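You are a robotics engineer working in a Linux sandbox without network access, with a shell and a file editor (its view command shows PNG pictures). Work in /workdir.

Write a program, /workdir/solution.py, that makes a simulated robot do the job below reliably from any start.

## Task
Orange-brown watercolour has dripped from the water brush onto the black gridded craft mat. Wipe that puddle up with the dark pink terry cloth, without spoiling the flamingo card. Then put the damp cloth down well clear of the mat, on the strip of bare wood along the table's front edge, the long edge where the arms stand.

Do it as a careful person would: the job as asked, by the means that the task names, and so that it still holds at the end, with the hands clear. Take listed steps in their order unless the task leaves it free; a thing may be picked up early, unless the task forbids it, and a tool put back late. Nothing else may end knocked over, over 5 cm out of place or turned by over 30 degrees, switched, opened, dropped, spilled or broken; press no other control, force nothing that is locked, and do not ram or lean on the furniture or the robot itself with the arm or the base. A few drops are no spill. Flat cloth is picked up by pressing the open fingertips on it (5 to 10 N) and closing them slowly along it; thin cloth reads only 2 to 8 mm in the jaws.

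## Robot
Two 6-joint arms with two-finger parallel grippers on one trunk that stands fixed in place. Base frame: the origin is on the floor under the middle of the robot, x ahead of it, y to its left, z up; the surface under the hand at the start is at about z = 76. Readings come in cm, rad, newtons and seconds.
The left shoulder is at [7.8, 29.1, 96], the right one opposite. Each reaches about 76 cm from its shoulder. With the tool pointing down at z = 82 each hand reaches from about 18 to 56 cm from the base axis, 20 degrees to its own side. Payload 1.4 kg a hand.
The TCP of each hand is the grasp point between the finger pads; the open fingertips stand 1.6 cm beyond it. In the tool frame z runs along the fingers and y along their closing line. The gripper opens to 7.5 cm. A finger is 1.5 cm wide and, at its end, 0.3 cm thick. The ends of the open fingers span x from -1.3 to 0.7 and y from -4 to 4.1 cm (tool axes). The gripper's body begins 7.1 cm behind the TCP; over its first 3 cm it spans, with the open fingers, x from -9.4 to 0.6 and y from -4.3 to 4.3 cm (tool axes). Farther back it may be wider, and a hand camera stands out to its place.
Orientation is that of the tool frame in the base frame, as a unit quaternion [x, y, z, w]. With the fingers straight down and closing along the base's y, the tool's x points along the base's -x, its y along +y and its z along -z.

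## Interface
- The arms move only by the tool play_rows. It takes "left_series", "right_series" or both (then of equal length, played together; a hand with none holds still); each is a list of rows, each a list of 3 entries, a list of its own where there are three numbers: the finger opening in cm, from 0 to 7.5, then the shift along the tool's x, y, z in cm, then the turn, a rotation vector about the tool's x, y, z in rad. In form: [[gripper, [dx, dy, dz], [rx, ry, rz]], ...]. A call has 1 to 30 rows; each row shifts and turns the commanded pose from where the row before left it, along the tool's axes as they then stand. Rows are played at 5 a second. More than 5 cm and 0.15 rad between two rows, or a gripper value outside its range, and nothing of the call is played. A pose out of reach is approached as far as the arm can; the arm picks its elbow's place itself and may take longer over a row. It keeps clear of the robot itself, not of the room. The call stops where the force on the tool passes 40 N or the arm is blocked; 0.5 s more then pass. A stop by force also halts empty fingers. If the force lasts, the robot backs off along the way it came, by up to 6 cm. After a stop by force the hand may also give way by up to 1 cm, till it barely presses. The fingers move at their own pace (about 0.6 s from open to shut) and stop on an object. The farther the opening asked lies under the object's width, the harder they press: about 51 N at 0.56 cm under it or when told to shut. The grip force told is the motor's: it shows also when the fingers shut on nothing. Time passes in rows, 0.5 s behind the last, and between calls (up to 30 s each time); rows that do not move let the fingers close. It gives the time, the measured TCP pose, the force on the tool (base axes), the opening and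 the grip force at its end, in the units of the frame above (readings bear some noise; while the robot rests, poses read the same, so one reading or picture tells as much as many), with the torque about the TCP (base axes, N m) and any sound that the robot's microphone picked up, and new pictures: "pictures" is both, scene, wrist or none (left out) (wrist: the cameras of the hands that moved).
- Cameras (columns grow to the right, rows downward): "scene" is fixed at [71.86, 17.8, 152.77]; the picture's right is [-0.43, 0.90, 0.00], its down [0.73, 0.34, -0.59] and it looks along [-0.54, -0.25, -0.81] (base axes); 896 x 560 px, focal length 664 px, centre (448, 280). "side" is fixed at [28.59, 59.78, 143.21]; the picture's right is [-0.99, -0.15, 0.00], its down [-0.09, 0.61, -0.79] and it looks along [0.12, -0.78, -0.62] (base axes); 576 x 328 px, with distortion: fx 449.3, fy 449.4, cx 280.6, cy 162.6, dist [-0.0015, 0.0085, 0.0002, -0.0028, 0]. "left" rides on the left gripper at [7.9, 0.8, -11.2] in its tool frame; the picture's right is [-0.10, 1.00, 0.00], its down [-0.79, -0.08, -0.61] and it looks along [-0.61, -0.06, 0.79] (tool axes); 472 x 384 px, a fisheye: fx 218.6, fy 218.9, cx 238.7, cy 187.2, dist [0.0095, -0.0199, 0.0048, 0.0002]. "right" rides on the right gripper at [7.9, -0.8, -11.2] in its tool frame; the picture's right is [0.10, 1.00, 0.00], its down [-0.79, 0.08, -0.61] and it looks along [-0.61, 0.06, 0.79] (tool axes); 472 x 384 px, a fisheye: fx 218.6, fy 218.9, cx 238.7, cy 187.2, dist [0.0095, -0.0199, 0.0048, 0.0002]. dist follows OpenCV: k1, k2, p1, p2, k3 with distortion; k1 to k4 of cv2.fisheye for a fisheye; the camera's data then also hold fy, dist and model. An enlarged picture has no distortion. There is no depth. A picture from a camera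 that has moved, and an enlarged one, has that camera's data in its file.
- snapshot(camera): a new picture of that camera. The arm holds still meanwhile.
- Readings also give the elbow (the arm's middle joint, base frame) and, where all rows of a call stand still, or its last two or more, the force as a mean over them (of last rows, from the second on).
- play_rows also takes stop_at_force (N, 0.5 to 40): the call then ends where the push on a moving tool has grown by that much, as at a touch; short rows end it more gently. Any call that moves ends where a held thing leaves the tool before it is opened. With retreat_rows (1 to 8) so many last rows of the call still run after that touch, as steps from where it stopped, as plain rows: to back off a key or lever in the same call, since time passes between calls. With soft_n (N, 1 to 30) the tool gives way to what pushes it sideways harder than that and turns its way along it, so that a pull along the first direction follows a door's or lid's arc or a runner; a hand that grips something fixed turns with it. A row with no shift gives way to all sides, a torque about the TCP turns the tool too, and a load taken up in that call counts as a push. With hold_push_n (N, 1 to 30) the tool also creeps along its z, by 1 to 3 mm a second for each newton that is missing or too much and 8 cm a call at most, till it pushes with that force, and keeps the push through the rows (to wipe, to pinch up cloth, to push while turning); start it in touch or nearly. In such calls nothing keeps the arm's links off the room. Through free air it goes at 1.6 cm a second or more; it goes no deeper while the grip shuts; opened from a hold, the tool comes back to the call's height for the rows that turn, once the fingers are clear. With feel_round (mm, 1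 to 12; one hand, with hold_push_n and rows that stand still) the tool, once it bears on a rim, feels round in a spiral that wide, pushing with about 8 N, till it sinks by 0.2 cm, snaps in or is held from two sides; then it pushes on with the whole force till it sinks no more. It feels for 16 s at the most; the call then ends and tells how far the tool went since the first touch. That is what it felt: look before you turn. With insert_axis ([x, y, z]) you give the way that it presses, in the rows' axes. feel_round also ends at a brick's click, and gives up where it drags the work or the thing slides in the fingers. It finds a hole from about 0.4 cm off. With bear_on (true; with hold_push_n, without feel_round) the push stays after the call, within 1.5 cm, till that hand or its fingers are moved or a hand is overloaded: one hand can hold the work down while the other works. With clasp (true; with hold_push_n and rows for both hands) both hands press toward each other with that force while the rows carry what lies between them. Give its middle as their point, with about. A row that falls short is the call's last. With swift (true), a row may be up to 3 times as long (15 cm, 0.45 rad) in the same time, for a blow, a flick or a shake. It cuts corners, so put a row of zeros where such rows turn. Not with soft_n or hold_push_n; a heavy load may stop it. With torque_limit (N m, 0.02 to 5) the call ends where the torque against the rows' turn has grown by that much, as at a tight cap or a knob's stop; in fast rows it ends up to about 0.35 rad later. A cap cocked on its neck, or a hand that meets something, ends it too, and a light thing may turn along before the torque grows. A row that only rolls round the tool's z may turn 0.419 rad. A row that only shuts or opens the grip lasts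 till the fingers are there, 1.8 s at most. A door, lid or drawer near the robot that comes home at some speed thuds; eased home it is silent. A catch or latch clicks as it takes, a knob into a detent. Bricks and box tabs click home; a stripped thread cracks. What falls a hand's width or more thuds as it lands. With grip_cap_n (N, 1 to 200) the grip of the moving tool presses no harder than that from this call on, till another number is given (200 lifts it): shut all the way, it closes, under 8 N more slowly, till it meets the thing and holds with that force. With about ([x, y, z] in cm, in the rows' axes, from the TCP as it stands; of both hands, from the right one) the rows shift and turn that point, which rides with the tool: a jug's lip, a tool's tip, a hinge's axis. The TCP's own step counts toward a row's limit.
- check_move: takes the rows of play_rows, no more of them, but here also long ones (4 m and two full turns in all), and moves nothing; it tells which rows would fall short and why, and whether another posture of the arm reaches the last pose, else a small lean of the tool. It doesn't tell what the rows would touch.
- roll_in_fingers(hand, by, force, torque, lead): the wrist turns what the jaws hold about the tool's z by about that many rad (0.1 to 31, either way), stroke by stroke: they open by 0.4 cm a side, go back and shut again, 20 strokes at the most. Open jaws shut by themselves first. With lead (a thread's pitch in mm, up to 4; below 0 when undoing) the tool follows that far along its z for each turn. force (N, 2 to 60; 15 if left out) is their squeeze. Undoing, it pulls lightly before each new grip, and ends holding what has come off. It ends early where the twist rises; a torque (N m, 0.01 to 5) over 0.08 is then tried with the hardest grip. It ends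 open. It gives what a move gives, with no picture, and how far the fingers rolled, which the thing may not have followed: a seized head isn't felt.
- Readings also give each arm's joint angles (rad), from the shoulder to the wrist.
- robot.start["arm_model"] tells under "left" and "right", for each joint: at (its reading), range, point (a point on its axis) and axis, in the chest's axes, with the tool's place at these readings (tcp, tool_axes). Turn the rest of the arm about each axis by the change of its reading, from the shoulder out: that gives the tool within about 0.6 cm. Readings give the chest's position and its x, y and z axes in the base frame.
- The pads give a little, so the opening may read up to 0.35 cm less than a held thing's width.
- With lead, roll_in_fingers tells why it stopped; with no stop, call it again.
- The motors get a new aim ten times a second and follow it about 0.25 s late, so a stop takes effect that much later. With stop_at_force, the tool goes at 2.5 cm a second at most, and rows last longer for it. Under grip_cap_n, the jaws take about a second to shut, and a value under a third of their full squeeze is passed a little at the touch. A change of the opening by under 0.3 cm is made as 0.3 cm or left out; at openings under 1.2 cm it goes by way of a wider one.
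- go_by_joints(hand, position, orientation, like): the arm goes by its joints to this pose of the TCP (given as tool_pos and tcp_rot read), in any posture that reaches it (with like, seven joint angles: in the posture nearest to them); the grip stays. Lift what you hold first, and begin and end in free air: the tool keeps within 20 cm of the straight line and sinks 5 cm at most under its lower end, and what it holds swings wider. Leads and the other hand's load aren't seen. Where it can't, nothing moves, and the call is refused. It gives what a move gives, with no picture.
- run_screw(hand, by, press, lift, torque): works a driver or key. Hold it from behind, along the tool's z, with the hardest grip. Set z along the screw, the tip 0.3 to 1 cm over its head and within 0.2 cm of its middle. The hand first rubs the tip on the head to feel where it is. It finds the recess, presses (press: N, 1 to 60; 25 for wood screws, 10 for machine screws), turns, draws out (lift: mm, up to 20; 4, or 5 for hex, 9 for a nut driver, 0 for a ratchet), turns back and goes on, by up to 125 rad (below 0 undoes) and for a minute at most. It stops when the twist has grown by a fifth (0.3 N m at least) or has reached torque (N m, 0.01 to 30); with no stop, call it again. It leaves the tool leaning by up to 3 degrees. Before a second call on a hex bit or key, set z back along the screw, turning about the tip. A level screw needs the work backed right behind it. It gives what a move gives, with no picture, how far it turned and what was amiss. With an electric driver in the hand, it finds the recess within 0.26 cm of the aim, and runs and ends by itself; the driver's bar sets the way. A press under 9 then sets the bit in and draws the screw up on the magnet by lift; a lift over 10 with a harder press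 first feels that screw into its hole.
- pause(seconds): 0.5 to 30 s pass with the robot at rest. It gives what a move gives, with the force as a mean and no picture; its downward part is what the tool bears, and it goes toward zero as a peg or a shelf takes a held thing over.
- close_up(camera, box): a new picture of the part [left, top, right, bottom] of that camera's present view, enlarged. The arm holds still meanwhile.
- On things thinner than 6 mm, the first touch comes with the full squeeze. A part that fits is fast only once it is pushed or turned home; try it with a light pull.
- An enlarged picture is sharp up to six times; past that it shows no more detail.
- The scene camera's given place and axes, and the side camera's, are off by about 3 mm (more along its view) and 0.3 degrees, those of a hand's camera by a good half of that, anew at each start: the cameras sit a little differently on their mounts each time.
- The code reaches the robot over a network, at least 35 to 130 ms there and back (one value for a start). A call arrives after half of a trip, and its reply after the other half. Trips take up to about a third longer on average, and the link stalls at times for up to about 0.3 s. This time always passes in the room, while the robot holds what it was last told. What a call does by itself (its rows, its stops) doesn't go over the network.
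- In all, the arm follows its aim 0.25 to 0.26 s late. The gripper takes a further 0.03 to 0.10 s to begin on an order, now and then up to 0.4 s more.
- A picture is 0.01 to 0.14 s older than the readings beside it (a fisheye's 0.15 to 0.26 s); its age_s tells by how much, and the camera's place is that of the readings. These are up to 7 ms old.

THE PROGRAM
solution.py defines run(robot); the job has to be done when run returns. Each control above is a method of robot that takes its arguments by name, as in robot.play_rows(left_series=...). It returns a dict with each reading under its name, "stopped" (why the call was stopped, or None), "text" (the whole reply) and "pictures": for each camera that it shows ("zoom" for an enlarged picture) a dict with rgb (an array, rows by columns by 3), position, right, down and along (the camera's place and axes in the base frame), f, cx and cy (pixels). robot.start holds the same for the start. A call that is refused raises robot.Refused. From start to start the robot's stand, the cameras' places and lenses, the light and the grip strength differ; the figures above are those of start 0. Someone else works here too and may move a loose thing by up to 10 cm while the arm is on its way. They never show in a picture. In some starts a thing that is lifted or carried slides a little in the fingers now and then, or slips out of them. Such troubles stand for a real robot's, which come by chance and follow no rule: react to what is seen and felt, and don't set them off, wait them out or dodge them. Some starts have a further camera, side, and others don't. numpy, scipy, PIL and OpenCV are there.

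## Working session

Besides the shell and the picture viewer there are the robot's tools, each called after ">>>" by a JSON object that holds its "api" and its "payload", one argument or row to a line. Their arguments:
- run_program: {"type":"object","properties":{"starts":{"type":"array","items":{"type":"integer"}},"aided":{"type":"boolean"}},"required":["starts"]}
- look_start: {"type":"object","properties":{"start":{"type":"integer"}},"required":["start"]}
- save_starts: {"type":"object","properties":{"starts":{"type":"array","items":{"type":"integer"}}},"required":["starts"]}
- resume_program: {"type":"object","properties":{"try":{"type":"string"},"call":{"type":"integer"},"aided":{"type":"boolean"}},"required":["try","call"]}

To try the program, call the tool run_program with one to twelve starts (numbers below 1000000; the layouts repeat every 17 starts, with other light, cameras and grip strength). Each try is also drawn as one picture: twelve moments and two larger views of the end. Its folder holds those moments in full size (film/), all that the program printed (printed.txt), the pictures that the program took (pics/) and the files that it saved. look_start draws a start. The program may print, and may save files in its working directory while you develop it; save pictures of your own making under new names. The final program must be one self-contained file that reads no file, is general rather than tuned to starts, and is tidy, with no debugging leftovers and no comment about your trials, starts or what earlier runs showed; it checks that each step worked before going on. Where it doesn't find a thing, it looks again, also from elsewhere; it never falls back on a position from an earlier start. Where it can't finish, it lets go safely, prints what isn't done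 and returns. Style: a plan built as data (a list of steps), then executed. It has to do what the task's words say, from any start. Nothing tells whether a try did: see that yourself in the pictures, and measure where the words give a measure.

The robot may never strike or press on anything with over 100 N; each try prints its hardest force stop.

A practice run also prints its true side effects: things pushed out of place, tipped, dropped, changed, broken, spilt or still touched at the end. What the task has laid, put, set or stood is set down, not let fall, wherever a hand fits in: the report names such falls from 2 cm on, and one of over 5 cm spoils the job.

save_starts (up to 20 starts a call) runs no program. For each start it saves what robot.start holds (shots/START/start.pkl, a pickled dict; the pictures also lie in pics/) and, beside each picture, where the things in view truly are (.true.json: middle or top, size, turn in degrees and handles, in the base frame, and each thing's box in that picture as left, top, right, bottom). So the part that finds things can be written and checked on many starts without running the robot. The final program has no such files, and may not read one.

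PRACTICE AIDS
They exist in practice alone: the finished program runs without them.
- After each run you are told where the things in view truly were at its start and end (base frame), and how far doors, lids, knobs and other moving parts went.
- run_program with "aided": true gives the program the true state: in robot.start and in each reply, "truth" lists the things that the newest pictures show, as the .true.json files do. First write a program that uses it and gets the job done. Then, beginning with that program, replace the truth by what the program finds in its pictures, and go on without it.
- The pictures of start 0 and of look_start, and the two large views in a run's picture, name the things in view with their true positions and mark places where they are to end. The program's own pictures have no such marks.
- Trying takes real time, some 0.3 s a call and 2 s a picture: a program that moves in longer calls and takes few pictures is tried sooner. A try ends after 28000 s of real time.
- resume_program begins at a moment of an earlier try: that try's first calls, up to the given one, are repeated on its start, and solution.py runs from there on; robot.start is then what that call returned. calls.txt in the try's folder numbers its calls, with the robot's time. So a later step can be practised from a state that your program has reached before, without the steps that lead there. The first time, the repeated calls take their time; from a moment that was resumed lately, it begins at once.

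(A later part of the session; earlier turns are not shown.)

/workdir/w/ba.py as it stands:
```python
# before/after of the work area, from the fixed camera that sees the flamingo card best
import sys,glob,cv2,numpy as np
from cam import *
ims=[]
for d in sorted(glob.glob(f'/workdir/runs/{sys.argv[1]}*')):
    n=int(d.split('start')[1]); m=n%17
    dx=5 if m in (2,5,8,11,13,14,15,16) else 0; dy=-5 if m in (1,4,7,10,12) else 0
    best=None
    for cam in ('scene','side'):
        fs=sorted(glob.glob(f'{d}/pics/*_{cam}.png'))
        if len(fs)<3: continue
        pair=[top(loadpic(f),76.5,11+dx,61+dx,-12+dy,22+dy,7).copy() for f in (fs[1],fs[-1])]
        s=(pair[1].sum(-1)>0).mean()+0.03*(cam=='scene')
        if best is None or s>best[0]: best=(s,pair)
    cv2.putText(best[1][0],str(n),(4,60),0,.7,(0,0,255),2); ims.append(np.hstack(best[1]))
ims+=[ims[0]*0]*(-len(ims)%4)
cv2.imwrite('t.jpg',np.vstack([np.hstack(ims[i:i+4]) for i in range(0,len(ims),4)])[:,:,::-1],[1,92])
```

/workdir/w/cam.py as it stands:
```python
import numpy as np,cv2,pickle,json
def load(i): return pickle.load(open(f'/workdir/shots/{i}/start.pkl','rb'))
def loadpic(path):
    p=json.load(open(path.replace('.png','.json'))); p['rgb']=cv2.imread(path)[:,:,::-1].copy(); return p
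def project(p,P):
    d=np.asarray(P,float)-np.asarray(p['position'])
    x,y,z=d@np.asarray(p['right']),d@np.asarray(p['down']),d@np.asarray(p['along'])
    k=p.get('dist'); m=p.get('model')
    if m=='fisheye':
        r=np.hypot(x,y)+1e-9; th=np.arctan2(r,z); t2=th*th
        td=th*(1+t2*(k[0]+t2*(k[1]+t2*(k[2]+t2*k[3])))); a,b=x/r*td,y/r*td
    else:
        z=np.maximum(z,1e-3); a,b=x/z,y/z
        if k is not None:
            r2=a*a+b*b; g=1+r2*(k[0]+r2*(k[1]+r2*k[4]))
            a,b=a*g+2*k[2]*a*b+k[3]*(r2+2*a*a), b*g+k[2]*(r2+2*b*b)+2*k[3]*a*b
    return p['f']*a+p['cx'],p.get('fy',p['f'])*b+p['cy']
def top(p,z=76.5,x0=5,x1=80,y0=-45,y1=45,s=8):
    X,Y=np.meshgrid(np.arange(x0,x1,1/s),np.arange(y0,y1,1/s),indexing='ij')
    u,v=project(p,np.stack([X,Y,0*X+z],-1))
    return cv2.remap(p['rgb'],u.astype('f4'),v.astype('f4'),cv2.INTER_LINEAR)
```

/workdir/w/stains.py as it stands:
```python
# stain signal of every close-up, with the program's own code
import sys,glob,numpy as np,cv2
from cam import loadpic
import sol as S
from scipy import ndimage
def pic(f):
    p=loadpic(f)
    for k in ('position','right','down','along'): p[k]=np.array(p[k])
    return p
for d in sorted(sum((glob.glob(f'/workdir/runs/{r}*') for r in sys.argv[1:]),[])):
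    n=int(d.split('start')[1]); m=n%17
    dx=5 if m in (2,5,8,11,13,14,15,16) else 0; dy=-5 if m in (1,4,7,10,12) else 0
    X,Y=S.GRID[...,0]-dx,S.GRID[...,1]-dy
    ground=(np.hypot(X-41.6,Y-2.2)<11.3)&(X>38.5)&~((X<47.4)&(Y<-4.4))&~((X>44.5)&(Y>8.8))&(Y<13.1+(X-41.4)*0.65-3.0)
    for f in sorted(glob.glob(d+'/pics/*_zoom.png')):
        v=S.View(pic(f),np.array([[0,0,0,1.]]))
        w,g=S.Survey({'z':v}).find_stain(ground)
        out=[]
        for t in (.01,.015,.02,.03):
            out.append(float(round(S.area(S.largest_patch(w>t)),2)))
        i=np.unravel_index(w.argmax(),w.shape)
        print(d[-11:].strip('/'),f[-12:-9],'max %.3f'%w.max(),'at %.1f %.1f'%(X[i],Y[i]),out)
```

>>> {"api": "run_program", "payload": {
  "starts": [808081,102,103,104,105,106,107,108,109,111,112,117]
}}

```text
start 808081: the program ran to its end; ended at 82 s after 75 calls; force stops 0; side effects: none; picture: runs/019_start808081/film.png
truly, at the start (base frame, cm): terry cloth middle [54.4, -1.8, 77.2], its own corners [[55.6, 7.7, 76.8], [52.9, -6.9, 76.8], [53.1, -15.2, 77.2], [50.5, 5.9, 78.1]], 52% lying open; table front strip top [22.5, 8.0, 76.0], turned -90.0 degrees; blank white card middle [41.7, -11.6, 76.5], its own corners [[37.5, -17.2, 76.5], [45.7, -17.3, 76.5], [45.9, -6.0, 76.5], [37.7, -5.9, 76.5]], 100% lying open; sponge middle [43.0, -27.5, 77.6]; water brush middle [41.4, 13.1, 77.2], turned 147.0 degrees; ink mixing dish middle [55.5, -23.5, 77.3], turned -90.0 degrees; brush head middle [47.0, 17.2, 77.2], turned 151.0 degrees; pen cap middle [44.6, 25.0, 77.1], turned -103.0 degrees; pen cap middle [45.6, 26.1, 77.1], turned 74.0 degrees; pen cap middle [43.6, 29.6, 77.1], turned -105.0 degrees; pen cap middle [46.0, 27.5, 77.1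], turned -95.0 degrees; pen cap middle [45.3, 30.4, 77.1], turned 72.0 degrees; melon brush pen middle [49.9, 23.6, 77.0], turned -103.0 degrees; flamingo card middle [51.9, 15.2, 76.5], its own corners [[45.7, 18.5, 76.5], [46.8, 10.4, 76.5], [58.0, 11.9, 76.5], [56.9, 20.0, 76.5]], 100% lying open; harbour brush pen middle [48.9, 28.0, 77.0], turned -105.0 degrees; rosehip brush pen middle [51.0, 24.7, 77.0], turned 74.0 degrees
truly, at the end (base frame, cm): terry cloth middle [23.0, 4.7, 77.4], its own corners [[23.5, 9.5, 76.3], [20.8, 4.1, 76.3], [19.6, -5.9, 76.7], [18.5, 10.2, 77.8]], 37% lying open; table front strip top [22.5, 8.0, 76.0], turned -90.0 degrees; sponge middle [43.0, -27.5, 77.6]; pen cap middle [43.6, 29.6, 77.1], turned -105.0 degrees; pen cap middle [44.6, 25.0, 77.1], turned -103.0 degrees; pen cap middle [45.6, 26.1, 77.1], turned 74.0 degrees; pen cap middle [45.3, 30.4, 77.1], turned 72.0 degrees; water brush middle [41.4, 13.1, 77.2], turned 147.0 degrees; pen cap middle [46.0, 27.5, 77.1], turned -95.0 degrees; blank white card middle [41.7, -11.6, 76.5], its own corners [[37.5, -17.2, 76.5], [45.7, -17.3, 76.5], [45.9, -6.0, 76.5], [37.7, -5.9, 76.5]], 100% lying open; brush head middle [47.0, 17.2, 77.2], turned 151.0 degrees; harbour brush pen middle [48.9, 28.0, 77.0], turned -105.0 degrees; melon brush pen middle [49.9, 23.6, 77.0], turned -103.0 degrees; lagoon brush pen middle [50.6, 28.8, 77.0], turned 72.0 degrees; rosehip brush pen middle [51.0, 24.7, 77.0], turned 74.0 degrees; blue card middle [43.5, 43.5, 76.0], its own corners [[37.6, 47.2, 76.0], [38.1, 39.0, 76.0], [49.4, 39.8, 76.0], [48.9, 48.0, 76.0]], 100% lying open
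Done.

start 102: the program ran to its end; ended at 118 s after 119 calls; force stops 0; side effects: none; picture: runs/019_start102/film.png
truly, at the start (base frame, cm): terry cloth middle [54.4, -1.8, 77.2], its own corners [[55.6, 7.7, 76.8], [52.9, -6.9, 76.8], [53.1, -15.2, 77.2], [50.5, 5.9, 78.1]], 52% lying open; table front strip top [22.5, 8.0, 76.0], turned -90.0 degrees; blank white card middle [41.7, -11.6, 76.5], its own corners [[37.5, -17.2, 76.5], [45.7, -17.3, 76.5], [45.9, -6.0, 76.5], [37.7, -5.9, 76.5]], 100% lying open; sponge middle [43.0, -27.5, 77.6]; water brush middle [41.4, 13.1, 77.2], turned 147.0 degrees; brush head middle [47.0, 17.2, 77.2], turned 151.0 degrees; ink mixing dish middle [55.5, -23.5, 77.3], turned -90.0 degrees; pen cap middle [44.6, 25.0, 77.1], turned -103.0 degrees; pen cap middle [45.6, 26.1, 77.1], turned 74.0 degrees; pen cap middle [46.0, 27.5, 77.1], turned -95.0 degrees; flamingo card middle [51.9, 15.2, 76.5], its own corners [[45.7, 18.5, 76.5], [46.8, 10.4, 76.5], [58.0, 11.9, 76.5], [56.9, 20.0, 76.5]], 100% lying open; pen cap middle [43.6, 29.6, 77.1], turned -105.0 degrees; melon brush pen middle [49.9, 23.6, 77.0], turned -103.0 degrees; pen cap middle [45.3, 30.4, 77.1], turned 72.0 degrees; rosehip brush pen middle [51.0, 24.7, 77.0], turned 74.0 degrees; harbour brush pen middle [48.9, 28.0, 77.0], turned -105.0 degrees
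truly, at the end (base frame, cm): terry cloth middle [24.6, 6.8, 77.9], its own corners [[22.9, 13.1, 76.3], [21.6, 4.5, 76.3], [23.2, -1.4, 77.0], [19.5, 13.0, 78.4]], 30% lying open; table front strip top [22.5, 8.0, 76.0], turned -90.0 degrees; sponge middle [43.0, -27.5, 77.6]; pen cap middle [43.6, 29.6, 77.1], turned -105.0 degrees; pen cap middle [44.6, 25.0, 77.1], turned -103.0 degrees; pen cap middle [45.6, 26.1, 77.1], turned 74.0 degrees; pen cap middle [45.3, 30.4, 77.1], turned 72.0 degrees; pen cap middle [46.0, 27.5, 77.1], turned -95.0 degrees; water brush middle [41.4, 13.1, 77.2], turned 147.0 degrees; blank white card middle [41.7, -11.6, 76.5], its own corners [[37.5, -17.2, 76.5], [45.7, -17.3, 76.5], [45.9, -6.0, 76.5], [37.7, -5.9, 76.5]], 100% lying open; brush head middle [47.0, 17.2, 77.2], turned 151.0 degrees; harbour brush pen middle [48.9, 28.0, 77.0], turned -105.0 degrees; melon brush pen middle [49.9, 23.6, 77.0], turned -103.0 degrees; lagoon brush pen middle [50.6, 28.8, 77.0], turned 72.0 degrees; rosehip brush pen middle [51.0, 24.7, 77.0], turned 74.0 degrees; blue card middle [43.5, 43.5, 76.0], its own corners [[37.6, 47.2, 76.0], [38.1, 39.0, 76.0], [49.4, 39.8, 76.0], [48.9, 48.0, 76.0]], 100% lying open
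Done.

start 103: the program ran to its end; ended at 73 s after 75 calls; force stops 0; side effects: none; picture: runs/019_start103/film.png
truly, at the start (base frame, cm): terry cloth middle [54.4, -6.8, 77.2], its own corners [[55.6, 2.7, 76.8], [52.9, -11.9, 76.8], [53.1, -20.2, 77.2], [50.4, 0.9, 78.1]], 52% lying open; table front strip top [22.5, 3.0, 76.0], turned -90.0 degrees; water brush middle [41.4, 8.1, 77.2], turned 147.0 degrees; brush head middle [47.0, 12.2, 77.2], turned 151.0 degrees; pen cap middle [44.6, 20.0, 77.1], turned -103.0 degrees; pen cap middle [45.6, 21.1, 77.1], turned 74.0 degrees; pen cap middle [46.0, 22.5, 77.1], turned -95.0 degrees; pen cap middle [43.6, 24.6, 77.1], turned -105.0 degrees; pen cap middle [45.3, 25.4, 77.1], turned 72.0 degrees; melon brush pen middle [49.9, 18.6, 77.0], turned -103.0 degrees; harbour brush pen middle [48.9, 23.0, 77.0], turned -105.0 degrees; rosehip brush pen middle [50.9, 19.7, 77.0], turned 74.0 degrees; flamingo card middle [51.9, 10.2, 76.5], its own corners [[45.7, 13.5, 76.5], [46.8, 5.4, 76.5], [58.0, 6.9, 76.5], [56.9, 15.0, 76.5]], 100% lying open; foxglove brush pen middle [51.3, 21.0, 77.0], turned -95.0 degrees; lagoon brush pen middle [50.6, 23.8, 77.0], turned 72.0 degrees; glass craft mat middle [55.0, 2.9, 76.2], turned -90.0 degrees
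truly, at the end (base frame, cm): terry cloth middle [23.9, 3.8, 78.1], its own corners [[20.6, 8.2, 76.3], [21.4, 2.1, 76.3], [22.8, -2.2, 76.3], [19.8, 9.4, 77.9]], 28% lying open; table front strip top [22.5, 3.0, 76.0], turned -90.0 degrees; sponge middle [43.0, -32.5, 77.6]; pen cap middle [43.6, 24.6, 77.1], turned -105.0 degrees; blank white card middle [41.7, -16.6, 76.5], its own corners [[37.5, -22.2, 76.5], [45.7, -22.3, 76.5], [45.9, -11.0, 76.5], [37.7, -10.9, 76.5]], 100% lying open; pen cap middle [45.3, 25.4, 77.1], turned 72.0 degrees; pen cap middle [44.6, 20.0, 77.1], turned -103.0 degrees; pen cap middle [45.6, 21.1, 77.1], turned 74.0 degrees; pen cap middle [46.0, 22.5, 77.1], turned -95.0 degrees; blue card middle [43.5, 38.5, 76.0], its own corners [[37.6, 42.2, 76.0], [38.1, 34.0, 76.0], [49.4, 34.8, 76.0], [48.9, 43.0, 76.0]], 100% lying open; water brush middle [41.4, 8.1, 77.2], turned 147.0 degrees; harbour brush pen middle [48.9, 23.0, 77.0], turned -105.0 degrees; brush head middle [47.0, 12.2, 77.2], turned 151.0 degrees; lagoon brush pen middle [50.6, 23.8, 77.0], turned 72.0 degrees; melon brush pen middle [49.9, 18.6, 77.0], turned -103.0 degrees; rosehip brush pen middle [50.9, 19.7, 77.0], turned 74.0 degrees
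Done.

start 104: the program ran to its end; ended at 74 s after 76 calls; force stops 0; side effects: none; picture: runs/019_start104/film.png
truly, at the start (base frame, cm): terry cloth middle [59.4, -1.8, 77.2], its own corners [[60.6, 7.7, 76.8], [57.9, -6.9, 76.8], [58.1, -15.2, 77.2], [55.5, 5.9, 78.1]], 52% lying open; table front strip top [27.5, 8.0, 76.0], turned -90.0 degrees; blank white card middle [46.7, -11.6, 76.5], its own corners [[42.5, -17.2, 76.5], [50.7, -17.3, 76.5], [50.9, -6.0, 76.5], [42.7, -5.9, 76.5]], 100% lying open; water brush middle [46.4, 13.1, 77.2], turned 147.0 degrees; sponge middle [48.0, -27.5, 77.6]; brush head middle [52.0, 17.2, 77.2], turned 151.0 degrees; pen cap middle [49.6, 25.0, 77.1], turned -103.0 degrees; pen cap middle [50.6, 26.1, 77.1], turned 74.0 degrees; ink mixing dish middle [60.5, -23.5, 77.3], turned -90.0 degrees; pen cap middle [48.6, 29.6, 77.1], turned -105.0 degrees; pen cap middle [51.0, 27.5, 77.1], turned -95.0 degrees; flamingo card middle [56.9, 15.2, 76.5], its own corners [[50.7, 18.5, 76.5], [51.8, 10.3, 76.5], [63.0, 11.9, 76.5], [61.9, 20.0, 76.5]], 100% lying open; pen cap middle [50.3, 30.4, 77.1], turned 72.0 degrees; melon brush pen middle [54.9, 23.6, 77.0], turned -103.0 degrees; harbour brush pen middle [53.9, 28.0, 77.0], turned -105.0 degrees; rosehip brush pen middle [56.0, 24.7, 77.0], turned 74.0 degrees
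truly, at the end (base frame, cm): terry cloth middle [26.2, 5.9, 78.2], its own corners [[22.4, 10.2, 76.3], [23.7, 3.6, 76.3], [25.1, -2.9, 76.4], [24.3, 6.1, 77.6]], 28% lying open; table front strip top [27.5, 8.0, 76.0], turned -90.0 degrees; sponge middle [48.0, -27.5, 77.6]; pen cap middle [48.6, 29.6, 77.1], turned -105.0 degrees; pen cap middle [49.6, 25.0, 77.1], turned -103.0 degrees; blank white card middle [46.7, -11.6, 76.5], its own corners [[42.5, -17.2, 76.5], [50.7, -17.3, 76.5], [50.9, -6.0, 76.5], [42.7, -5.9, 76.5]], 100% lying open; water brush middle [46.4, 13.1, 77.2], turned 147.0 degrees; pen cap middle [50.6, 26.1, 77.1], turned 74.0 degrees; pen cap middle [50.3, 30.4, 77.1], turned 72.0 degrees; pen cap middle [51.0, 27.5, 77.1], turned -95.0 degrees; brush head middle [52.0, 17.2, 77.2], turned 151.0 degrees; harbour brush pen middle [53.9, 28.0, 77.0], turned -105.0 degrees; blue card middle [48.5, 43.5, 76.0], its own corners [[42.6, 47.2, 76.0], [43.1, 39.0, 76.0], [54.4, 39.8, 76.0], [53.9, 48.0, 76.0]], 100% lying open; melon brush pen middle [54.9, 23.6, 77.0], turned -103.0 degrees
Done.

start 105: the program ran to its end; ended at 81 s after 75 calls; force stops 0; side effects: none; picture: runs/019_start105/film.png
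truly, at the start (base frame, cm): terry cloth middle [54.4, -1.8, 77.2], its own corners [[55.6, 7.7, 76.8], [52.9, -6.9, 76.8], [53.1, -15.2, 77.2], [50.5, 5.9, 78.1]], 52% lying open; table front strip top [22.5, 8.0, 76.0], turned -90.0 degrees; blank white card middle [41.7, -11.6, 76.5], its own corners [[37.5, -17.2, 76.5], [45.7, -17.3, 76.5], [45.9, -6.0, 76.5], [37.7, -5.9, 76.5]], 100% lying open; sponge middle [43.0, -27.5, 77.6]; water brush middle [41.4, 13.1, 77.2], turned 147.0 degrees; brush head middle [47.0, 17.2, 77.2], turned 151.0 degrees; ink mixing dish middle [55.5, -23.5, 77.3], turned -90.0 degrees; pen cap middle [44.6, 25.0, 77.1], turned -103.0 degrees; pen cap middle [45.6, 26.1, 77.1], turned 74.0 degrees; pen cap middle [43.6, 29.6, 77.1], turned -105.0 degrees; pen cap middle [46.0, 27.5, 77.1], turned -95.0 degrees; pen cap middle [45.3, 30.4, 77.1], turned 72.0 degrees; flamingo card middle [51.9, 15.2, 76.5], its own corners [[45.7, 18.5, 76.5], [46.8, 10.4, 76.5], [58.0, 11.9, 76.5], [56.9, 20.0, 76.5]], 100% lying open; melon brush pen middle [49.9, 23.6, 77.0], turned -103.0 degrees; harbour brush pen middle [48.9, 28.0, 77.0], turned -105.0 degrees; rosehip brush pen middle [51.0, 24.7, 77.0], turned 74.0 degrees
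truly, at the end (base frame, cm): terry cloth middle [23.7, 5.6, 78.0], its own corners [[24.4, 11.1, 76.3], [23.4, 5.1, 76.3], [21.6, 0.0, 76.3], [17.9, 10.4, 76.8]], 30% lying open; table front strip top [22.5, 8.0, 76.0], turned -90.0 degrees; sponge middle [43.0, -27.5, 77.6]; pen cap middle [43.6, 29.6, 77.1], turned -105.0 degrees; pen cap middle [44.6, 25.0, 77.1], turned -103.0 degrees; pen cap middle [45.6, 26.1, 77.1], turned 74.0 degrees; pen cap middle [45.3, 30.4, 77.1], turned 72.0 degrees; water brush middle [41.4, 13.1, 77.2], turned 147.0 degrees; pen cap middle [46.0, 27.5, 77.1], turned -95.0 degrees; blank white card middle [41.7, -11.6, 76.5], its own corners [[37.5, -17.2, 76.5], [45.7, -17.3, 76.5], [45.9, -6.0, 76.5], [37.7, -5.9, 76.5]], 100% lying open; brush head middle [47.0, 17.2, 77.2], turned 151.0 degrees; harbour brush pen middle [48.9, 28.0, 77.0], turned -105.0 degrees; melon brush pen middle [49.9, 23.6, 77.0], turned -103.0 degrees; lagoon brush pen middle [50.6, 28.8, 77.0], turned 72.0 degrees; rosehip brush pen middle [51.0, 24.7, 77.0], turned 74.0 degrees; blue card middle [43.5, 43.5, 76.0], its own corners [[37.6, 47.2, 76.0], [38.1, 39.0, 76.0], [49.4, 39.8, 76.0], [48.9, 48.0, 76.0]], 100% lying open
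Done.

start 106: the program ran to its end; ended at 119 s after 119 calls; force stops 0; side effects: none; picture: runs/019_start106/film.png
truly, at the start (base frame, cm): terry cloth middle [54.4, -6.8, 77.2], its own corners [[55.6, 2.7, 76.8], [52.9, -11.9, 76.8], [53.1, -20.2, 77.2], [50.4, 0.9, 78.1]], 52% lying open; table front strip top [22.5, 3.0, 76.0], turned -90.0 degrees; water brush middle [41.4, 8.1, 77.2], turned 147.0 degrees; brush head middle [47.0, 12.2, 77.2], turned 151.0 degrees; pen cap middle [44.6, 20.0, 77.1], turned -103.0 degrees; pen cap middle [45.6, 21.1, 77.1], turned 74.0 degrees; pen cap middle [43.6, 24.6, 77.1], turned -105.0 degrees; pen cap middle [46.0, 22.5, 77.1], turned -95.0 degrees; pen cap middle [45.3, 25.4, 77.1], turned 72.0 degrees; melon brush pen middle [49.9, 18.6, 77.0], turned -103.0 degrees; flamingo card middle [51.9, 10.2, 76.5], its own corners [[45.7, 13.5, 76.5], [46.8, 5.4, 76.5], [58.0, 6.9, 76.5], [56.9, 15.0, 76.5]], 100% lying open; harbour brush pen middle [48.9, 23.0, 77.0], turned -105.0 degrees; rosehip brush pen middle [50.9, 19.7, 77.0], turned 74.0 degrees; foxglove brush pen middle [51.3, 21.0, 77.0], turned -95.0 degrees; blank white card middle [41.7, -16.6, 76.5], its own corners [[37.5, -22.2, 76.5], [45.7, -22.3, 76.5], [45.9, -11.0, 76.5], [37.7, -10.9, 76.5]], 100% lying open; lagoon brush pen middle [50.6, 23.8, 77.0], turned 72.0 degrees
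truly, at the end (base frame, cm): terry cloth middle [23.6, 4.6, 78.3], its own corners [[22.7, 12.3, 76.3], [22.5, 2.2, 76.3], [20.4, -2.0, 76.4], [20.7, 10.3, 77.3]], 26% lying open; table front strip top [22.5, 3.0, 76.0], turned -90.0 degrees; sponge middle [43.0, -32.5, 77.6]; pen cap middle [43.6, 24.6, 77.1], turned -105.0 degrees; pen cap middle [45.3, 25.4, 77.1], turned 72.0 degrees; pen cap middle [44.6, 20.0, 77.1], turned -103.0 degrees; blank white card middle [41.7, -16.6, 76.5], its own corners [[37.5, -22.2, 76.5], [45.7, -22.3, 76.5], [45.9, -11.0, 76.5], [37.7, -10.9, 76.5]], 100% lying open; pen cap middle [45.6, 21.1, 77.1], turned 74.0 degrees; pen cap middle [46.0, 22.5, 77.1], turned -95.0 degrees; water brush middle [41.4, 8.1, 77.2], turned 147.0 degrees; blue card middle [43.5, 38.5, 76.0], its own corners [[37.6, 42.2, 76.0], [38.1, 34.0, 76.0], [49.4, 34.8, 76.0], [48.9, 43.0, 76.0]], 100% lying open; harbour brush pen middle [48.9, 23.0, 77.0], turned -105.0 degrees; brush head middle [47.0, 12.2, 77.2], turned 151.0 degrees; lagoon brush pen middle [50.6, 23.8, 77.0], turned 72.0 degrees; melon brush pen middle [49.9, 18.6, 77.0], turned -103.0 degrees; rosehip brush pen middle [50.9, 19.7, 77.0], turned 74.0 degrees
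Done.

start 107: the program ran to its end; ended at 79 s after 76 calls; force stops 0; side effects: none; picture: runs/019_start107/film.png
truly, at the start (base frame, cm): terry cloth middle [59.4, -1.8, 77.2], its own corners [[60.6, 7.7, 76.8], [57.9, -6.9, 76.8], [58.1, -15.2, 77.2], [55.5, 5.9, 78.1]], 52% lying open; table front strip top [27.5, 8.0, 76.0], turned -90.0 degrees; water brush middle [46.4, 13.1, 77.2], turned 147.0 degrees; brush head middle [52.0, 17.2, 77.2], turned 151.0 degrees; pen cap middle [49.6, 25.0, 77.1], turned -103.0 degrees; pen cap middle [50.6, 26.1, 77.1], turned 74.0 degrees; pen cap middle [48.6, 29.6, 77.1], turned -105.0 degrees; pen cap middle [51.0, 27.5, 77.1], turned -95.0 degrees; blank white card middle [46.7, -11.6, 76.5], its own corners [[42.5, -17.2, 76.5], [50.7, -17.3, 76.5], [50.9, -6.0, 76.5], [42.7, -5.9, 76.5]], 100% lying open; flamingo card middle [56.9, 15.2, 76.5], its own corners [[50.7, 18.5, 76.5], [51.8, 10.3, 76.5], [63.0, 11.9, 76.5], [61.9, 20.0, 76.5]], 100% lying open; pen cap middle [50.3, 30.4, 77.1], turned 72.0 degrees; melon brush pen middle [54.9, 23.6, 77.0], turned -103.0 degrees; harbour brush pen middle [53.9, 28.0, 77.0], turned -105.0 degrees; rosehip brush pen middle [56.0, 24.7, 77.0], turned 74.0 degrees; sponge middle [48.0, -27.5, 77.6]; foxglove brush pen middle [56.3, 26.0, 77.0], turned -95.0 degrees
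truly, at the end (base frame, cm): terry cloth middle [26.4, 6.1, 78.2], its own corners [[23.5, 11.2, 76.3], [22.8, 4.5, 76.3], [23.8, -1.2, 76.5], [23.6, 6.4, 77.3]], 27% lying open; table front strip top [27.5, 8.0, 76.0], turned -90.0 degrees; sponge middle [48.0, -27.5, 77.6]; pen cap middle [48.6, 29.6, 77.1], turned -105.0 degrees; pen cap middle [49.6, 25.0, 77.1], turned -103.0 degrees; water brush middle [46.4, 13.1, 77.2], turned 151.0 degrees; blank white card middle [46.7, -11.6, 76.5], its own corners [[42.5, -17.2, 76.5], [50.7, -17.3, 76.5], [50.9, -6.0, 76.5], [42.7, -5.9, 76.5]], 100% lying open; pen cap middle [50.6, 26.1, 77.1], turned 74.0 degrees; pen cap middle [50.3, 30.4, 77.1], turned 72.0 degrees; pen cap middle [51.0, 27.5, 77.1], turned -95.0 degrees; brush head middle [52.0, 17.2, 77.2], turned 156.0 degrees; harbour brush pen middle [53.9, 28.0, 77.0], turned -105.0 degrees
Done.

start 108: the program ran to its end; ended at 74 s after 76 calls; force stops 0; side effects: none; picture: runs/019_start108/film.png
truly, at the start (base frame, cm): terry cloth middle [54.4, -1.8, 77.2], its own corners [[55.6, 7.7, 76.8], [52.9, -6.9, 76.8], [53.1, -15.2, 77.2], [50.5, 5.9, 78.1]], 52% lying open; table front strip top [22.5, 8.0, 76.0], turned -90.0 degrees; water brush middle [41.4, 13.1, 77.2], turned 147.0 degrees; blank white card middle [41.7, -11.6, 76.5], its own corners [[37.5, -17.2, 76.5], [45.7, -17.3, 76.5], [45.9, -6.0, 76.5], [37.7, -5.9, 76.5]], 100% lying open; brush head middle [47.0, 17.2, 77.2], turned 151.0 degrees; pen cap middle [44.6, 25.0, 77.1], turned -103.0 degrees; pen cap middle [45.6, 26.1, 77.1], turned 74.0 degrees; sponge middle [43.0, -27.5, 77.6]; pen cap middle [46.0, 27.5, 77.1], turned -95.0 degrees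; pen cap middle [43.6, 29.6, 77.1], turned -105.0 degrees; flamingo card middle [51.9, 15.2, 76.5], its own corners [[45.7, 18.5, 76.5], [46.8, 10.4, 76.5], [58.0, 11.9, 76.5], [56.9, 20.0, 76.5]], 100% lying open; melon brush pen middle [49.9, 23.6, 77.0], turned -103.0 degrees; pen cap middle [45.3, 30.4, 77.1], turned 72.0 degrees; rosehip brush pen middle [51.0, 24.7, 77.0], turned 74.0 degrees; harbour brush pen middle [48.9, 28.0, 77.0], turned -105.0 degrees; foxglove brush pen middle [51.3, 26.0, 77.0], turned -95.0 degrees
truly, at the end (base frame, cm): terry cloth middle [23.5, 7.7, 78.0], its own corners [[23.7, 14.8, 76.3], [20.2, 5.0, 76.3], [20.9, -0.1, 76.3], [19.4, 13.0, 77.5]], 28% lying open; table front strip top [22.5, 8.0, 76.0], turned -90.0 degrees; sponge middle [43.0, -27.5, 77.6]; pen cap middle [43.6, 29.6, 77.1], turned -105.0 degrees; pen cap middle [44.6, 25.0, 77.1], turned -103.0 degrees; pen cap middle [45.6, 26.1, 77.1], turned 74.0 degrees; water brush middle [41.4, 13.1, 77.2], turned 147.0 degrees; pen cap middle [45.3, 30.4, 77.1], turned 72.0 degrees; pen cap middle [46.0, 27.5, 77.1], turned -95.0 degrees; blank white card middle [41.7, -11.6, 76.5], its own corners [[37.5, -17.2, 76.5], [45.7, -17.3, 76.5], [45.9, -6.0, 76.5], [37.7, -5.9, 76.5]], 100% lying open; brush head middle [47.0, 17.2, 77.2], turned 151.0 degrees; harbour brush pen middle [48.9, 28.0, 77.0], turned -105.0 degrees; melon brush pen middle [49.9, 23.6, 77.0], turned -103.0 degrees; lagoon brush pen middle [50.6, 28.8, 77.0], turned 72.0 degrees; rosehip brush pen middle [51.0, 24.7, 77.0], turned 74.0 degrees; foxglove brush pen middle [51.3, 26.0, 77.0], turned -95.0 degrees
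Done.

start 109: the program ran to its end; ended at 198 s after 207 calls; force stops 0; side effects: none; picture: runs/019_start109/film.png
truly, at the start (base frame, cm): terry cloth middle [54.4, -6.8, 77.2], its own corners [[55.6, 2.7, 76.8], [52.9, -11.9, 76.8], [53.1, -20.2, 77.2], [50.4, 0.9, 78.1]], 52% lying open; table front strip top [22.5, 3.0, 76.0], turned -90.0 degrees; water brush middle [41.4, 8.1, 77.2], turned 147.0 degrees; brush head middle [47.0, 12.2, 77.2], turned 151.0 degrees; blank white card middle [41.7, -16.6, 76.5], its own corners [[37.5, -22.2, 76.5], [45.7, -22.3, 76.5], [45.9, -11.0, 76.5], [37.7, -10.9, 76.5]], 100% lying open; pen cap middle [43.6, 24.6, 77.1], turned -105.0 degrees; flamingo card middle [51.9, 10.2, 76.5], its own corners [[45.7, 13.5, 76.5], [46.8, 5.4, 76.5], [58.0, 6.9, 76.5], [56.9, 15.0, 76.5]], 100% lying open; melon brush pen middle [49.9, 18.6, 77.0], turned -103.0 degrees; harbour brush pen middle [48.9, 23.0, 77.0], turned -105.0 degrees; rosehip brush pen middle [50.9, 19.7, 77.0], turned 74.0 degrees; foxglove brush pen middle [51.3, 21.0, 77.0], turned -95.0 degrees; lagoon brush pen middle [50.6, 23.8, 77.0], turned 72.0 degrees; sponge middle [43.0, -32.5, 77.6]; glass craft mat middle [55.0, 2.9, 76.2], turned -90.0 degrees; ink mixing dish middle [55.5, -28.5, 77.3], turned -90.0 degrees; blue card middle [43.5, 38.5, 76.0], its own corners [[37.6, 42.2, 76.0], [38.1, 34.0, 76.0], [49.4, 34.8, 76.0], [48.9, 43.0, 76.0]], 100% lying open
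truly, at the end (base frame, cm): terry cloth middle [23.4, 1.7, 77.9], its own corners [[22.7, 8.5, 76.3], [23.6, -3.1, 79.0], [18.4, -6.5, 76.3], [18.5, 6.9, 78.6]], 31% lying open; table front strip top [22.5, 3.0, 76.0], turned -90.0 degrees; sponge middle [43.0, -32.5, 77.6]; pen cap middle [43.6, 24.6, 77.1], turned -105.0 degrees; blank white card middle [41.7, -16.6, 76.5], its own corners [[37.5, -22.2, 76.5], [45.7, -22.3, 76.5], [45.9, -11.0, 76.5], [37.7, -10.9, 76.5]], 100% lying open; pen cap middle [45.3, 25.4, 77.1], turned 72.0 degrees; pen cap middle [44.6, 20.0, 77.1], turned -103.0 degrees; pen cap middle [45.6, 21.1, 77.1], turned 74.0 degrees; pen cap middle [46.0, 22.5, 77.1], turned -95.0 degrees; blue card middle [43.5, 38.5, 76.0], its own corners [[37.6, 42.2, 76.0], [38.1, 34.0, 76.0], [49.4, 34.8, 76.0], [48.9, 43.0, 76.0]], 100% lying open; water brush middle [41.4, 8.1, 77.2], turned 147.0 degrees; harbour brush pen middle [48.9, 23.0, 77.0], turned -105.0 degrees; brush head middle [47.0, 12.2, 77.2], turned 151.0 degrees; lagoon brush pen middle [50.6, 23.8, 77.0], turned 72.0 degrees; melon brush pen middle [49.9, 18.6, 77.0], turned -103.0 degrees; rosehip brush pen middle [50.9, 19.7, 77.0], turned 74.0 degrees
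truly, parts that move: heat tool switch slides from 0 (shut) to 8 (open) mm: 0 at the start, 0 to 0 on the way, 0 at the end
Done.

start 111: the program ran to its end; ended at 199 s after 207 calls; force stops 0; side effects: none; picture: runs/019_start111/film.png
truly, at the start (base frame, cm): terry cloth middle [54.4, -1.8, 77.2], its own corners [[55.6, 7.7, 76.8], [52.9, -6.9, 76.8], [53.1, -15.2, 77.2], [50.5, 5.9, 78.1]], 52% lying open; table front strip top [22.5, 8.0, 76.0], turned -90.0 degrees; blank white card middle [41.7, -11.6, 76.5], its own corners [[37.5, -17.2, 76.5], [45.7, -17.3, 76.5], [45.9, -6.0, 76.5], [37.7, -5.9, 76.5]], 100% lying open; sponge middle [43.0, -27.5, 77.6]; water brush middle [41.4, 13.1, 77.2], turned 147.0 degrees; brush head middle [47.0, 17.2, 77.2], turned 151.0 degrees; pen cap middle [44.6, 25.0, 77.1], turned -103.0 degrees; pen cap middle [45.6, 26.1, 77.1], turned 74.0 degrees; pen cap middle [43.6, 29.6, 77.1], turned -105.0 degrees; pen cap middle [46.0, 27.5, 77.1], turned -95.0 degrees; pen cap middle [45.3, 30.4, 77.1], turned 72.0 degrees; ink mixing dish middle [55.5, -23.5, 77.3], turned -90.0 degrees; flamingo card middle [51.9, 15.2, 76.5], its own corners [[45.7, 18.5, 76.5], [46.8, 10.4, 76.5], [58.0, 11.9, 76.5], [56.9, 20.0, 76.5]], 100% lying open; melon brush pen middle [49.9, 23.6, 77.0], turned -103.0 degrees; harbour brush pen middle [48.9, 28.0, 77.0], turned -105.0 degrees; rosehip brush pen middle [51.0, 24.7, 77.0], turned 74.0 degrees
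truly, at the end (base frame, cm): terry cloth middle [23.9, 5.9, 77.8], its own corners [[23.0, 10.6, 76.3], [25.5, 1.5, 78.1], [21.2, -4.1, 76.3], [18.8, 12.3, 77.7]], 30% lying open; table front strip top [22.5, 8.0, 76.0], turned -90.0 degrees; sponge middle [43.0, -27.5, 77.6]; pen cap middle [43.6, 29.6, 77.1], turned -105.0 degrees; pen cap middle [44.6, 25.0, 77.1], turned -103.0 degrees; pen cap middle [45.6, 26.1, 77.1], turned 74.0 degrees; water brush middle [41.4, 13.1, 77.2], turned 147.0 degrees; pen cap middle [45.3, 30.4, 77.1], turned 72.0 degrees; pen cap middle [46.0, 27.5, 77.1], turned -95.0 degrees; blank white card middle [41.7, -11.6, 76.5], its own corners [[37.5, -17.2, 76.5], [45.7, -17.3, 76.5], [45.9, -6.0, 76.5], [37.7, -5.9, 76.5]], 100% lying open; brush head middle [47.0, 17.2, 77.2], turned 151.0 degrees; harbour brush pen middle [48.9, 28.0, 77.0], turned -105.0 degrees; melon brush pen middle [49.9, 23.6, 77.0], turned -103.0 degrees; lagoon brush pen middle [50.6, 28.8, 77.0], turned 72.0 degrees; rosehip brush pen middle [51.0, 24.7, 77.0], turned 74.0 degrees; foxglove brush pen middle [51.3, 26.0, 77.0], turned -95.0 degrees
truly, parts that move: heat tool switch slides from 0 (shut) to 8 (open) mm: 0 at the start, 0 to 0 on the way, 0 at the end
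Done.

start 112: the program ran to its end; ended at 72 s after 75 calls; force stops 0; side effects: none; picture: runs/019_start112/film.png
truly, at the start (base frame, cm): terry cloth middle [54.4, -6.8, 77.2], its own corners [[55.6, 2.7, 76.8], [52.9, -11.9, 76.8], [53.1, -20.2, 77.2], [50.4, 0.9, 78.1]], 52% lying open; table front strip top [22.5, 3.0, 76.0], turned -90.0 degrees; water brush middle [41.4, 8.1, 77.2], turned 147.0 degrees; blank white card middle [41.7, -16.6, 76.5], its own corners [[37.5, -22.2, 76.5], [45.7, -22.3, 76.5], [45.9, -11.0, 76.5], [37.7, -10.9, 76.5]], 100% lying open; sponge middle [43.0, -32.5, 77.6]; brush head middle [47.0, 12.2, 77.2], turned 151.0 degrees; pen cap middle [44.6, 20.0, 77.1], turned -103.0 degrees; pen cap middle [45.6, 21.1, 77.1], turned 74.0 degrees; pen cap middle [46.0, 22.5, 77.1], turned -95.0 degrees; pen cap middle [43.6, 24.6, 77.1], turned -105.0 degrees; ink mixing dish middle [55.5, -28.5, 77.3], turned -90.0 degrees; flamingo card middle [51.9, 10.2, 76.5], its own corners [[45.7, 13.5, 76.5], [46.8, 5.4, 76.5], [58.0, 6.9, 76.5], [56.9, 15.0, 76.5]], 100% lying open; melon brush pen middle [49.9, 18.6, 77.0], turned -103.0 degrees; pen cap middle [45.3, 25.4, 77.1], turned 72.0 degrees; harbour brush pen middle [48.9, 23.0, 77.0], turned -105.0 degrees; rosehip brush pen middle [50.9, 19.7, 77.0], turned 74.0 degrees
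truly, at the end (base frame, cm): terry cloth middle [24.1, 3.7, 77.8], its own corners [[24.3, 11.5, 76.3], [21.0, 1.6, 76.3], [24.1, -6.8, 76.4], [19.3, 10.4, 78.3]], 33% lying open; table front strip top [22.5, 3.0, 76.0], turned -90.0 degrees; sponge middle [43.0, -32.5, 77.6]; pen cap middle [43.6, 24.6, 77.1], turned -105.0 degrees; blank white card middle [41.7, -16.6, 76.5], its own corners [[37.5, -22.2, 76.5], [45.7, -22.3, 76.5], [45.9, -11.0, 76.5], [37.7, -10.9, 76.5]], 100% lying open; pen cap middle [45.3, 25.4, 77.1], turned 72.0 degrees; pen cap middle [44.6, 20.0, 77.1], turned -103.0 degrees; pen cap middle [45.6, 21.1, 77.1], turned 74.0 degrees; pen cap middle [46.0, 22.5, 77.1], turned -95.0 degrees; blue card middle [43.5, 38.5, 76.0], its own corners [[37.6, 42.2, 76.0], [38.1, 34.0, 76.0], [49.4, 34.8, 76.0], [48.9, 43.0, 76.0]], 100% lying open; water brush middle [41.4, 8.1, 77.2], turned 147.0 degrees; harbour brush pen middle [48.9, 23.0, 77.0], turned -105.0 degrees; brush head middle [47.0, 12.2, 77.2], turned 151.0 degrees; lagoon brush pen middle [50.6, 23.8, 77.0], turned 72.0 degrees; melon brush pen middle [49.9, 18.6, 77.0], turned -103.0 degrees; rosehip brush pen middle [50.9, 19.7, 77.0], turned 74.0 degrees
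Done.

start 117: the program ran to its end; ended at 74 s after 76 calls; force stops 0; side effects: none; picture: runs/019_start117/film.png
truly, at the start (base frame, cm): terry cloth middle [59.4, -1.8, 77.2], its own corners [[60.6, 7.7, 76.8], [57.9, -6.9, 76.8], [58.1, -15.2, 77.2], [55.4, 5.9, 78.1]], 52% lying open; table front strip top [27.5, 8.0, 76.0], turned -90.0 degrees; blank white card middle [46.7, -11.6, 76.5], its own corners [[42.5, -17.2, 76.5], [50.7, -17.3, 76.5], [50.9, -6.0, 76.5], [42.7, -5.9, 76.5]], 100% lying open; water brush middle [46.4, 13.1, 77.2], turned 147.0 degrees; sponge middle [48.0, -27.5, 77.6]; brush head middle [52.0, 17.2, 77.2], turned 151.0 degrees; pen cap middle [49.6, 25.0, 77.1], turned -103.0 degrees; pen cap middle [50.6, 26.1, 77.1], turned 74.0 degrees; pen cap middle [48.6, 29.6, 77.1], turned -105.0 degrees; pen cap middle [51.0, 27.5, 77.1], turned -95.0 degrees; pen cap middle [50.3, 30.4, 77.1], turned 72.0 degrees; melon brush pen middle [54.9, 23.6, 77.0], turned -103.0 degrees; flamingo card middle [56.9, 15.2, 76.5], its own corners [[50.7, 18.5, 76.5], [51.8, 10.4, 76.5], [63.0, 11.9, 76.5], [61.9, 20.0, 76.5]], 100% lying open; harbour brush pen middle [53.8, 28.0, 77.0], turned -105.0 degrees; rosehip brush pen middle [55.9, 24.8, 77.0], turned 74.0 degrees; foxglove brush pen middle [56.3, 26.0, 77.0], turned -95.0 degrees
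truly, at the end (base frame, cm): terry cloth middle [26.8, 5.6, 78.4], its own corners [[23.7, 10.0, 76.3], [23.7, 2.6, 76.3], [24.1, -1.6, 76.4], [25.1, 7.1, 77.6]], 22% lying open; table front strip top [27.5, 8.0, 76.0], turned -90.0 degrees; sponge middle [48.0, -27.5, 77.6]; pen cap middle [48.6, 29.6, 77.1], turned -105.0 degrees; pen cap middle [49.6, 25.0, 77.1], turned -103.0 degrees; water brush middle [46.4, 13.1, 77.2], turned 147.0 degrees; pen cap middle [50.6, 26.1, 77.1], turned 74.0 degrees; pen cap middle [50.3, 30.4, 77.1], turned 72.0 degrees; pen cap middle [51.0, 27.5, 77.1], turned -95.0 degrees; blank white card middle [46.7, -11.6, 76.5], its own corners [[42.5, -17.2, 76.5], [50.7, -17.3, 76.5], [50.9, -6.0, 76.5], [42.7, -5.9, 76.5]], 100% lying open; brush head middle [52.0, 17.2, 77.2], turned 151.0 degrees; harbour brush pen middle [53.8, 28.0, 77.0], turned -105.0 degrees; blue card middle [48.5, 43.5, 76.0], its own corners [[42.6, 47.2, 76.0], [43.1, 39.0, 76.0], [54.4, 39.8, 76.0], [53.9, 48.0, 76.0]], 100% lying open; melon brush pen middle [54.9, 23.6, 77.0], turned -103.0 degrees; lagoon brush pen middle [55.6, 28.8, 77.0], turned 72.0 degrees; rosehip brush pen middle [55.9, 24.8, 77.0], turned 74.0 degrees
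truly, parts that move: heat tool switch slides from 0 (shut) to 8 (open) mm: 0 at the start, 0 to 0 on the way, 0 at the end
Done.
```

```bash
cd /workdir/w && md5sum ../solution.py && python3 ba.py 019 && cp t.jpg ba19.jpg && python3 stains.py 019 && python3 - <<'E'
import glob,cv2,numpy as np
ims=[]
for d in sorted(glob.glob('/workdir/runs/019*')):
    fs=sorted(glob.glob(d+'/pics/*_zoom.png'))
    for f in ([fs[0],fs[-1]] if len(fs)>2 else fs[-1:]):
        im=cv2.resize(cv2.imread(f),(340,270),interpolation=cv2.INTER_AREA)
        im=np.clip(im*1.5,0,255).astype(np.uint8)
        cv2.putText(im,d.split('start')[1]+' '+f.split('/')[-1][:3],(4,24),0,.7,(0,0,255),2); ims.append(im)
ims+=[ims[0]*0]*(-len(ims)%5)
cv2.imwrite('z19.jpg',np.vstack([np.hstack(ims[i:i+5]) for i in range(0,len(ims),5)]),[1,92])
E
```

```text
d382befaf19b9865baa327435575a3cb  ../solution.py
19_start102 067 max 0.054 at 43.0 5.5 [5.81, 3.0, 1.75, 1.0]
19_start102 115 max 0.010 at 43.5 6.0 [0.0, 0.0, 0.0, 0.0]
19_start103 066 max 0.008 at 41.5 4.0 [0.0, 0.0, 0.0, 0.0]
19_start104 067 max 0.014 at 43.8 -2.5 [0.62, 0.0, 0.0, 0.0]
19_start105 066 max 0.011 at 42.2 -1.8 [0.19, 0.0, 0.0, 0.0]
19_start106 067 max 0.077 at 43.0 6.0 [3.0, 2.19, 1.94, 1.44]
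19_start106 115 max 0.006 at 39.5 -2.8 [0.0, 0.0, 0.0, 0.0]
19_start107 068 max 0.005 at 43.0 6.2 [0.0, 0.0, 0.0, 0.0]
19_start108 067 max 0.014 at 42.5 5.5 [2.06, 0.0, 0.0, 0.0]
19_start109 067 max 0.049 at 42.2 5.2 [8.5, 3.25, 1.94, 1.12]
19_start109 115 max 0.040 at 42.5 5.5 [1.88, 1.31, 0.88, 0.44]
19_start109 161 max 0.039 at 42.5 5.5 [2.31, 1.5, 1.06, 0.38]
19_start109 206 max 0.014 at 42.8 5.8 [1.5, 0.0, 0.0, 0.0]
19_start111 066 max 0.067 at 43.5 5.0 [14.94, 11.81, 9.31, 4.69]
19_start111 114 max 0.053 at 43.5 5.0 [3.31, 2.56, 1.81, 1.12]
19_start111 160 max 0.024 at 43.2 5.2 [2.5, 1.62, 0.75, 0.0]
19_start111 205 max 0.008 at 43.8 -3.0 [0.0, 0.0, 0.0, 0.0]
19_start112 067 max 0.009 at 41.5 0.5 [0.0, 0.0, 0.0, 0.0]
19_start117 068 max 0.016 at 42.2 6.0 [1.19, 0.25, 0.0, 0.0]
start808081 067 max 0.009 at 42.5 5.5 [0.0, 0.0, 0.0, 0.0]
```

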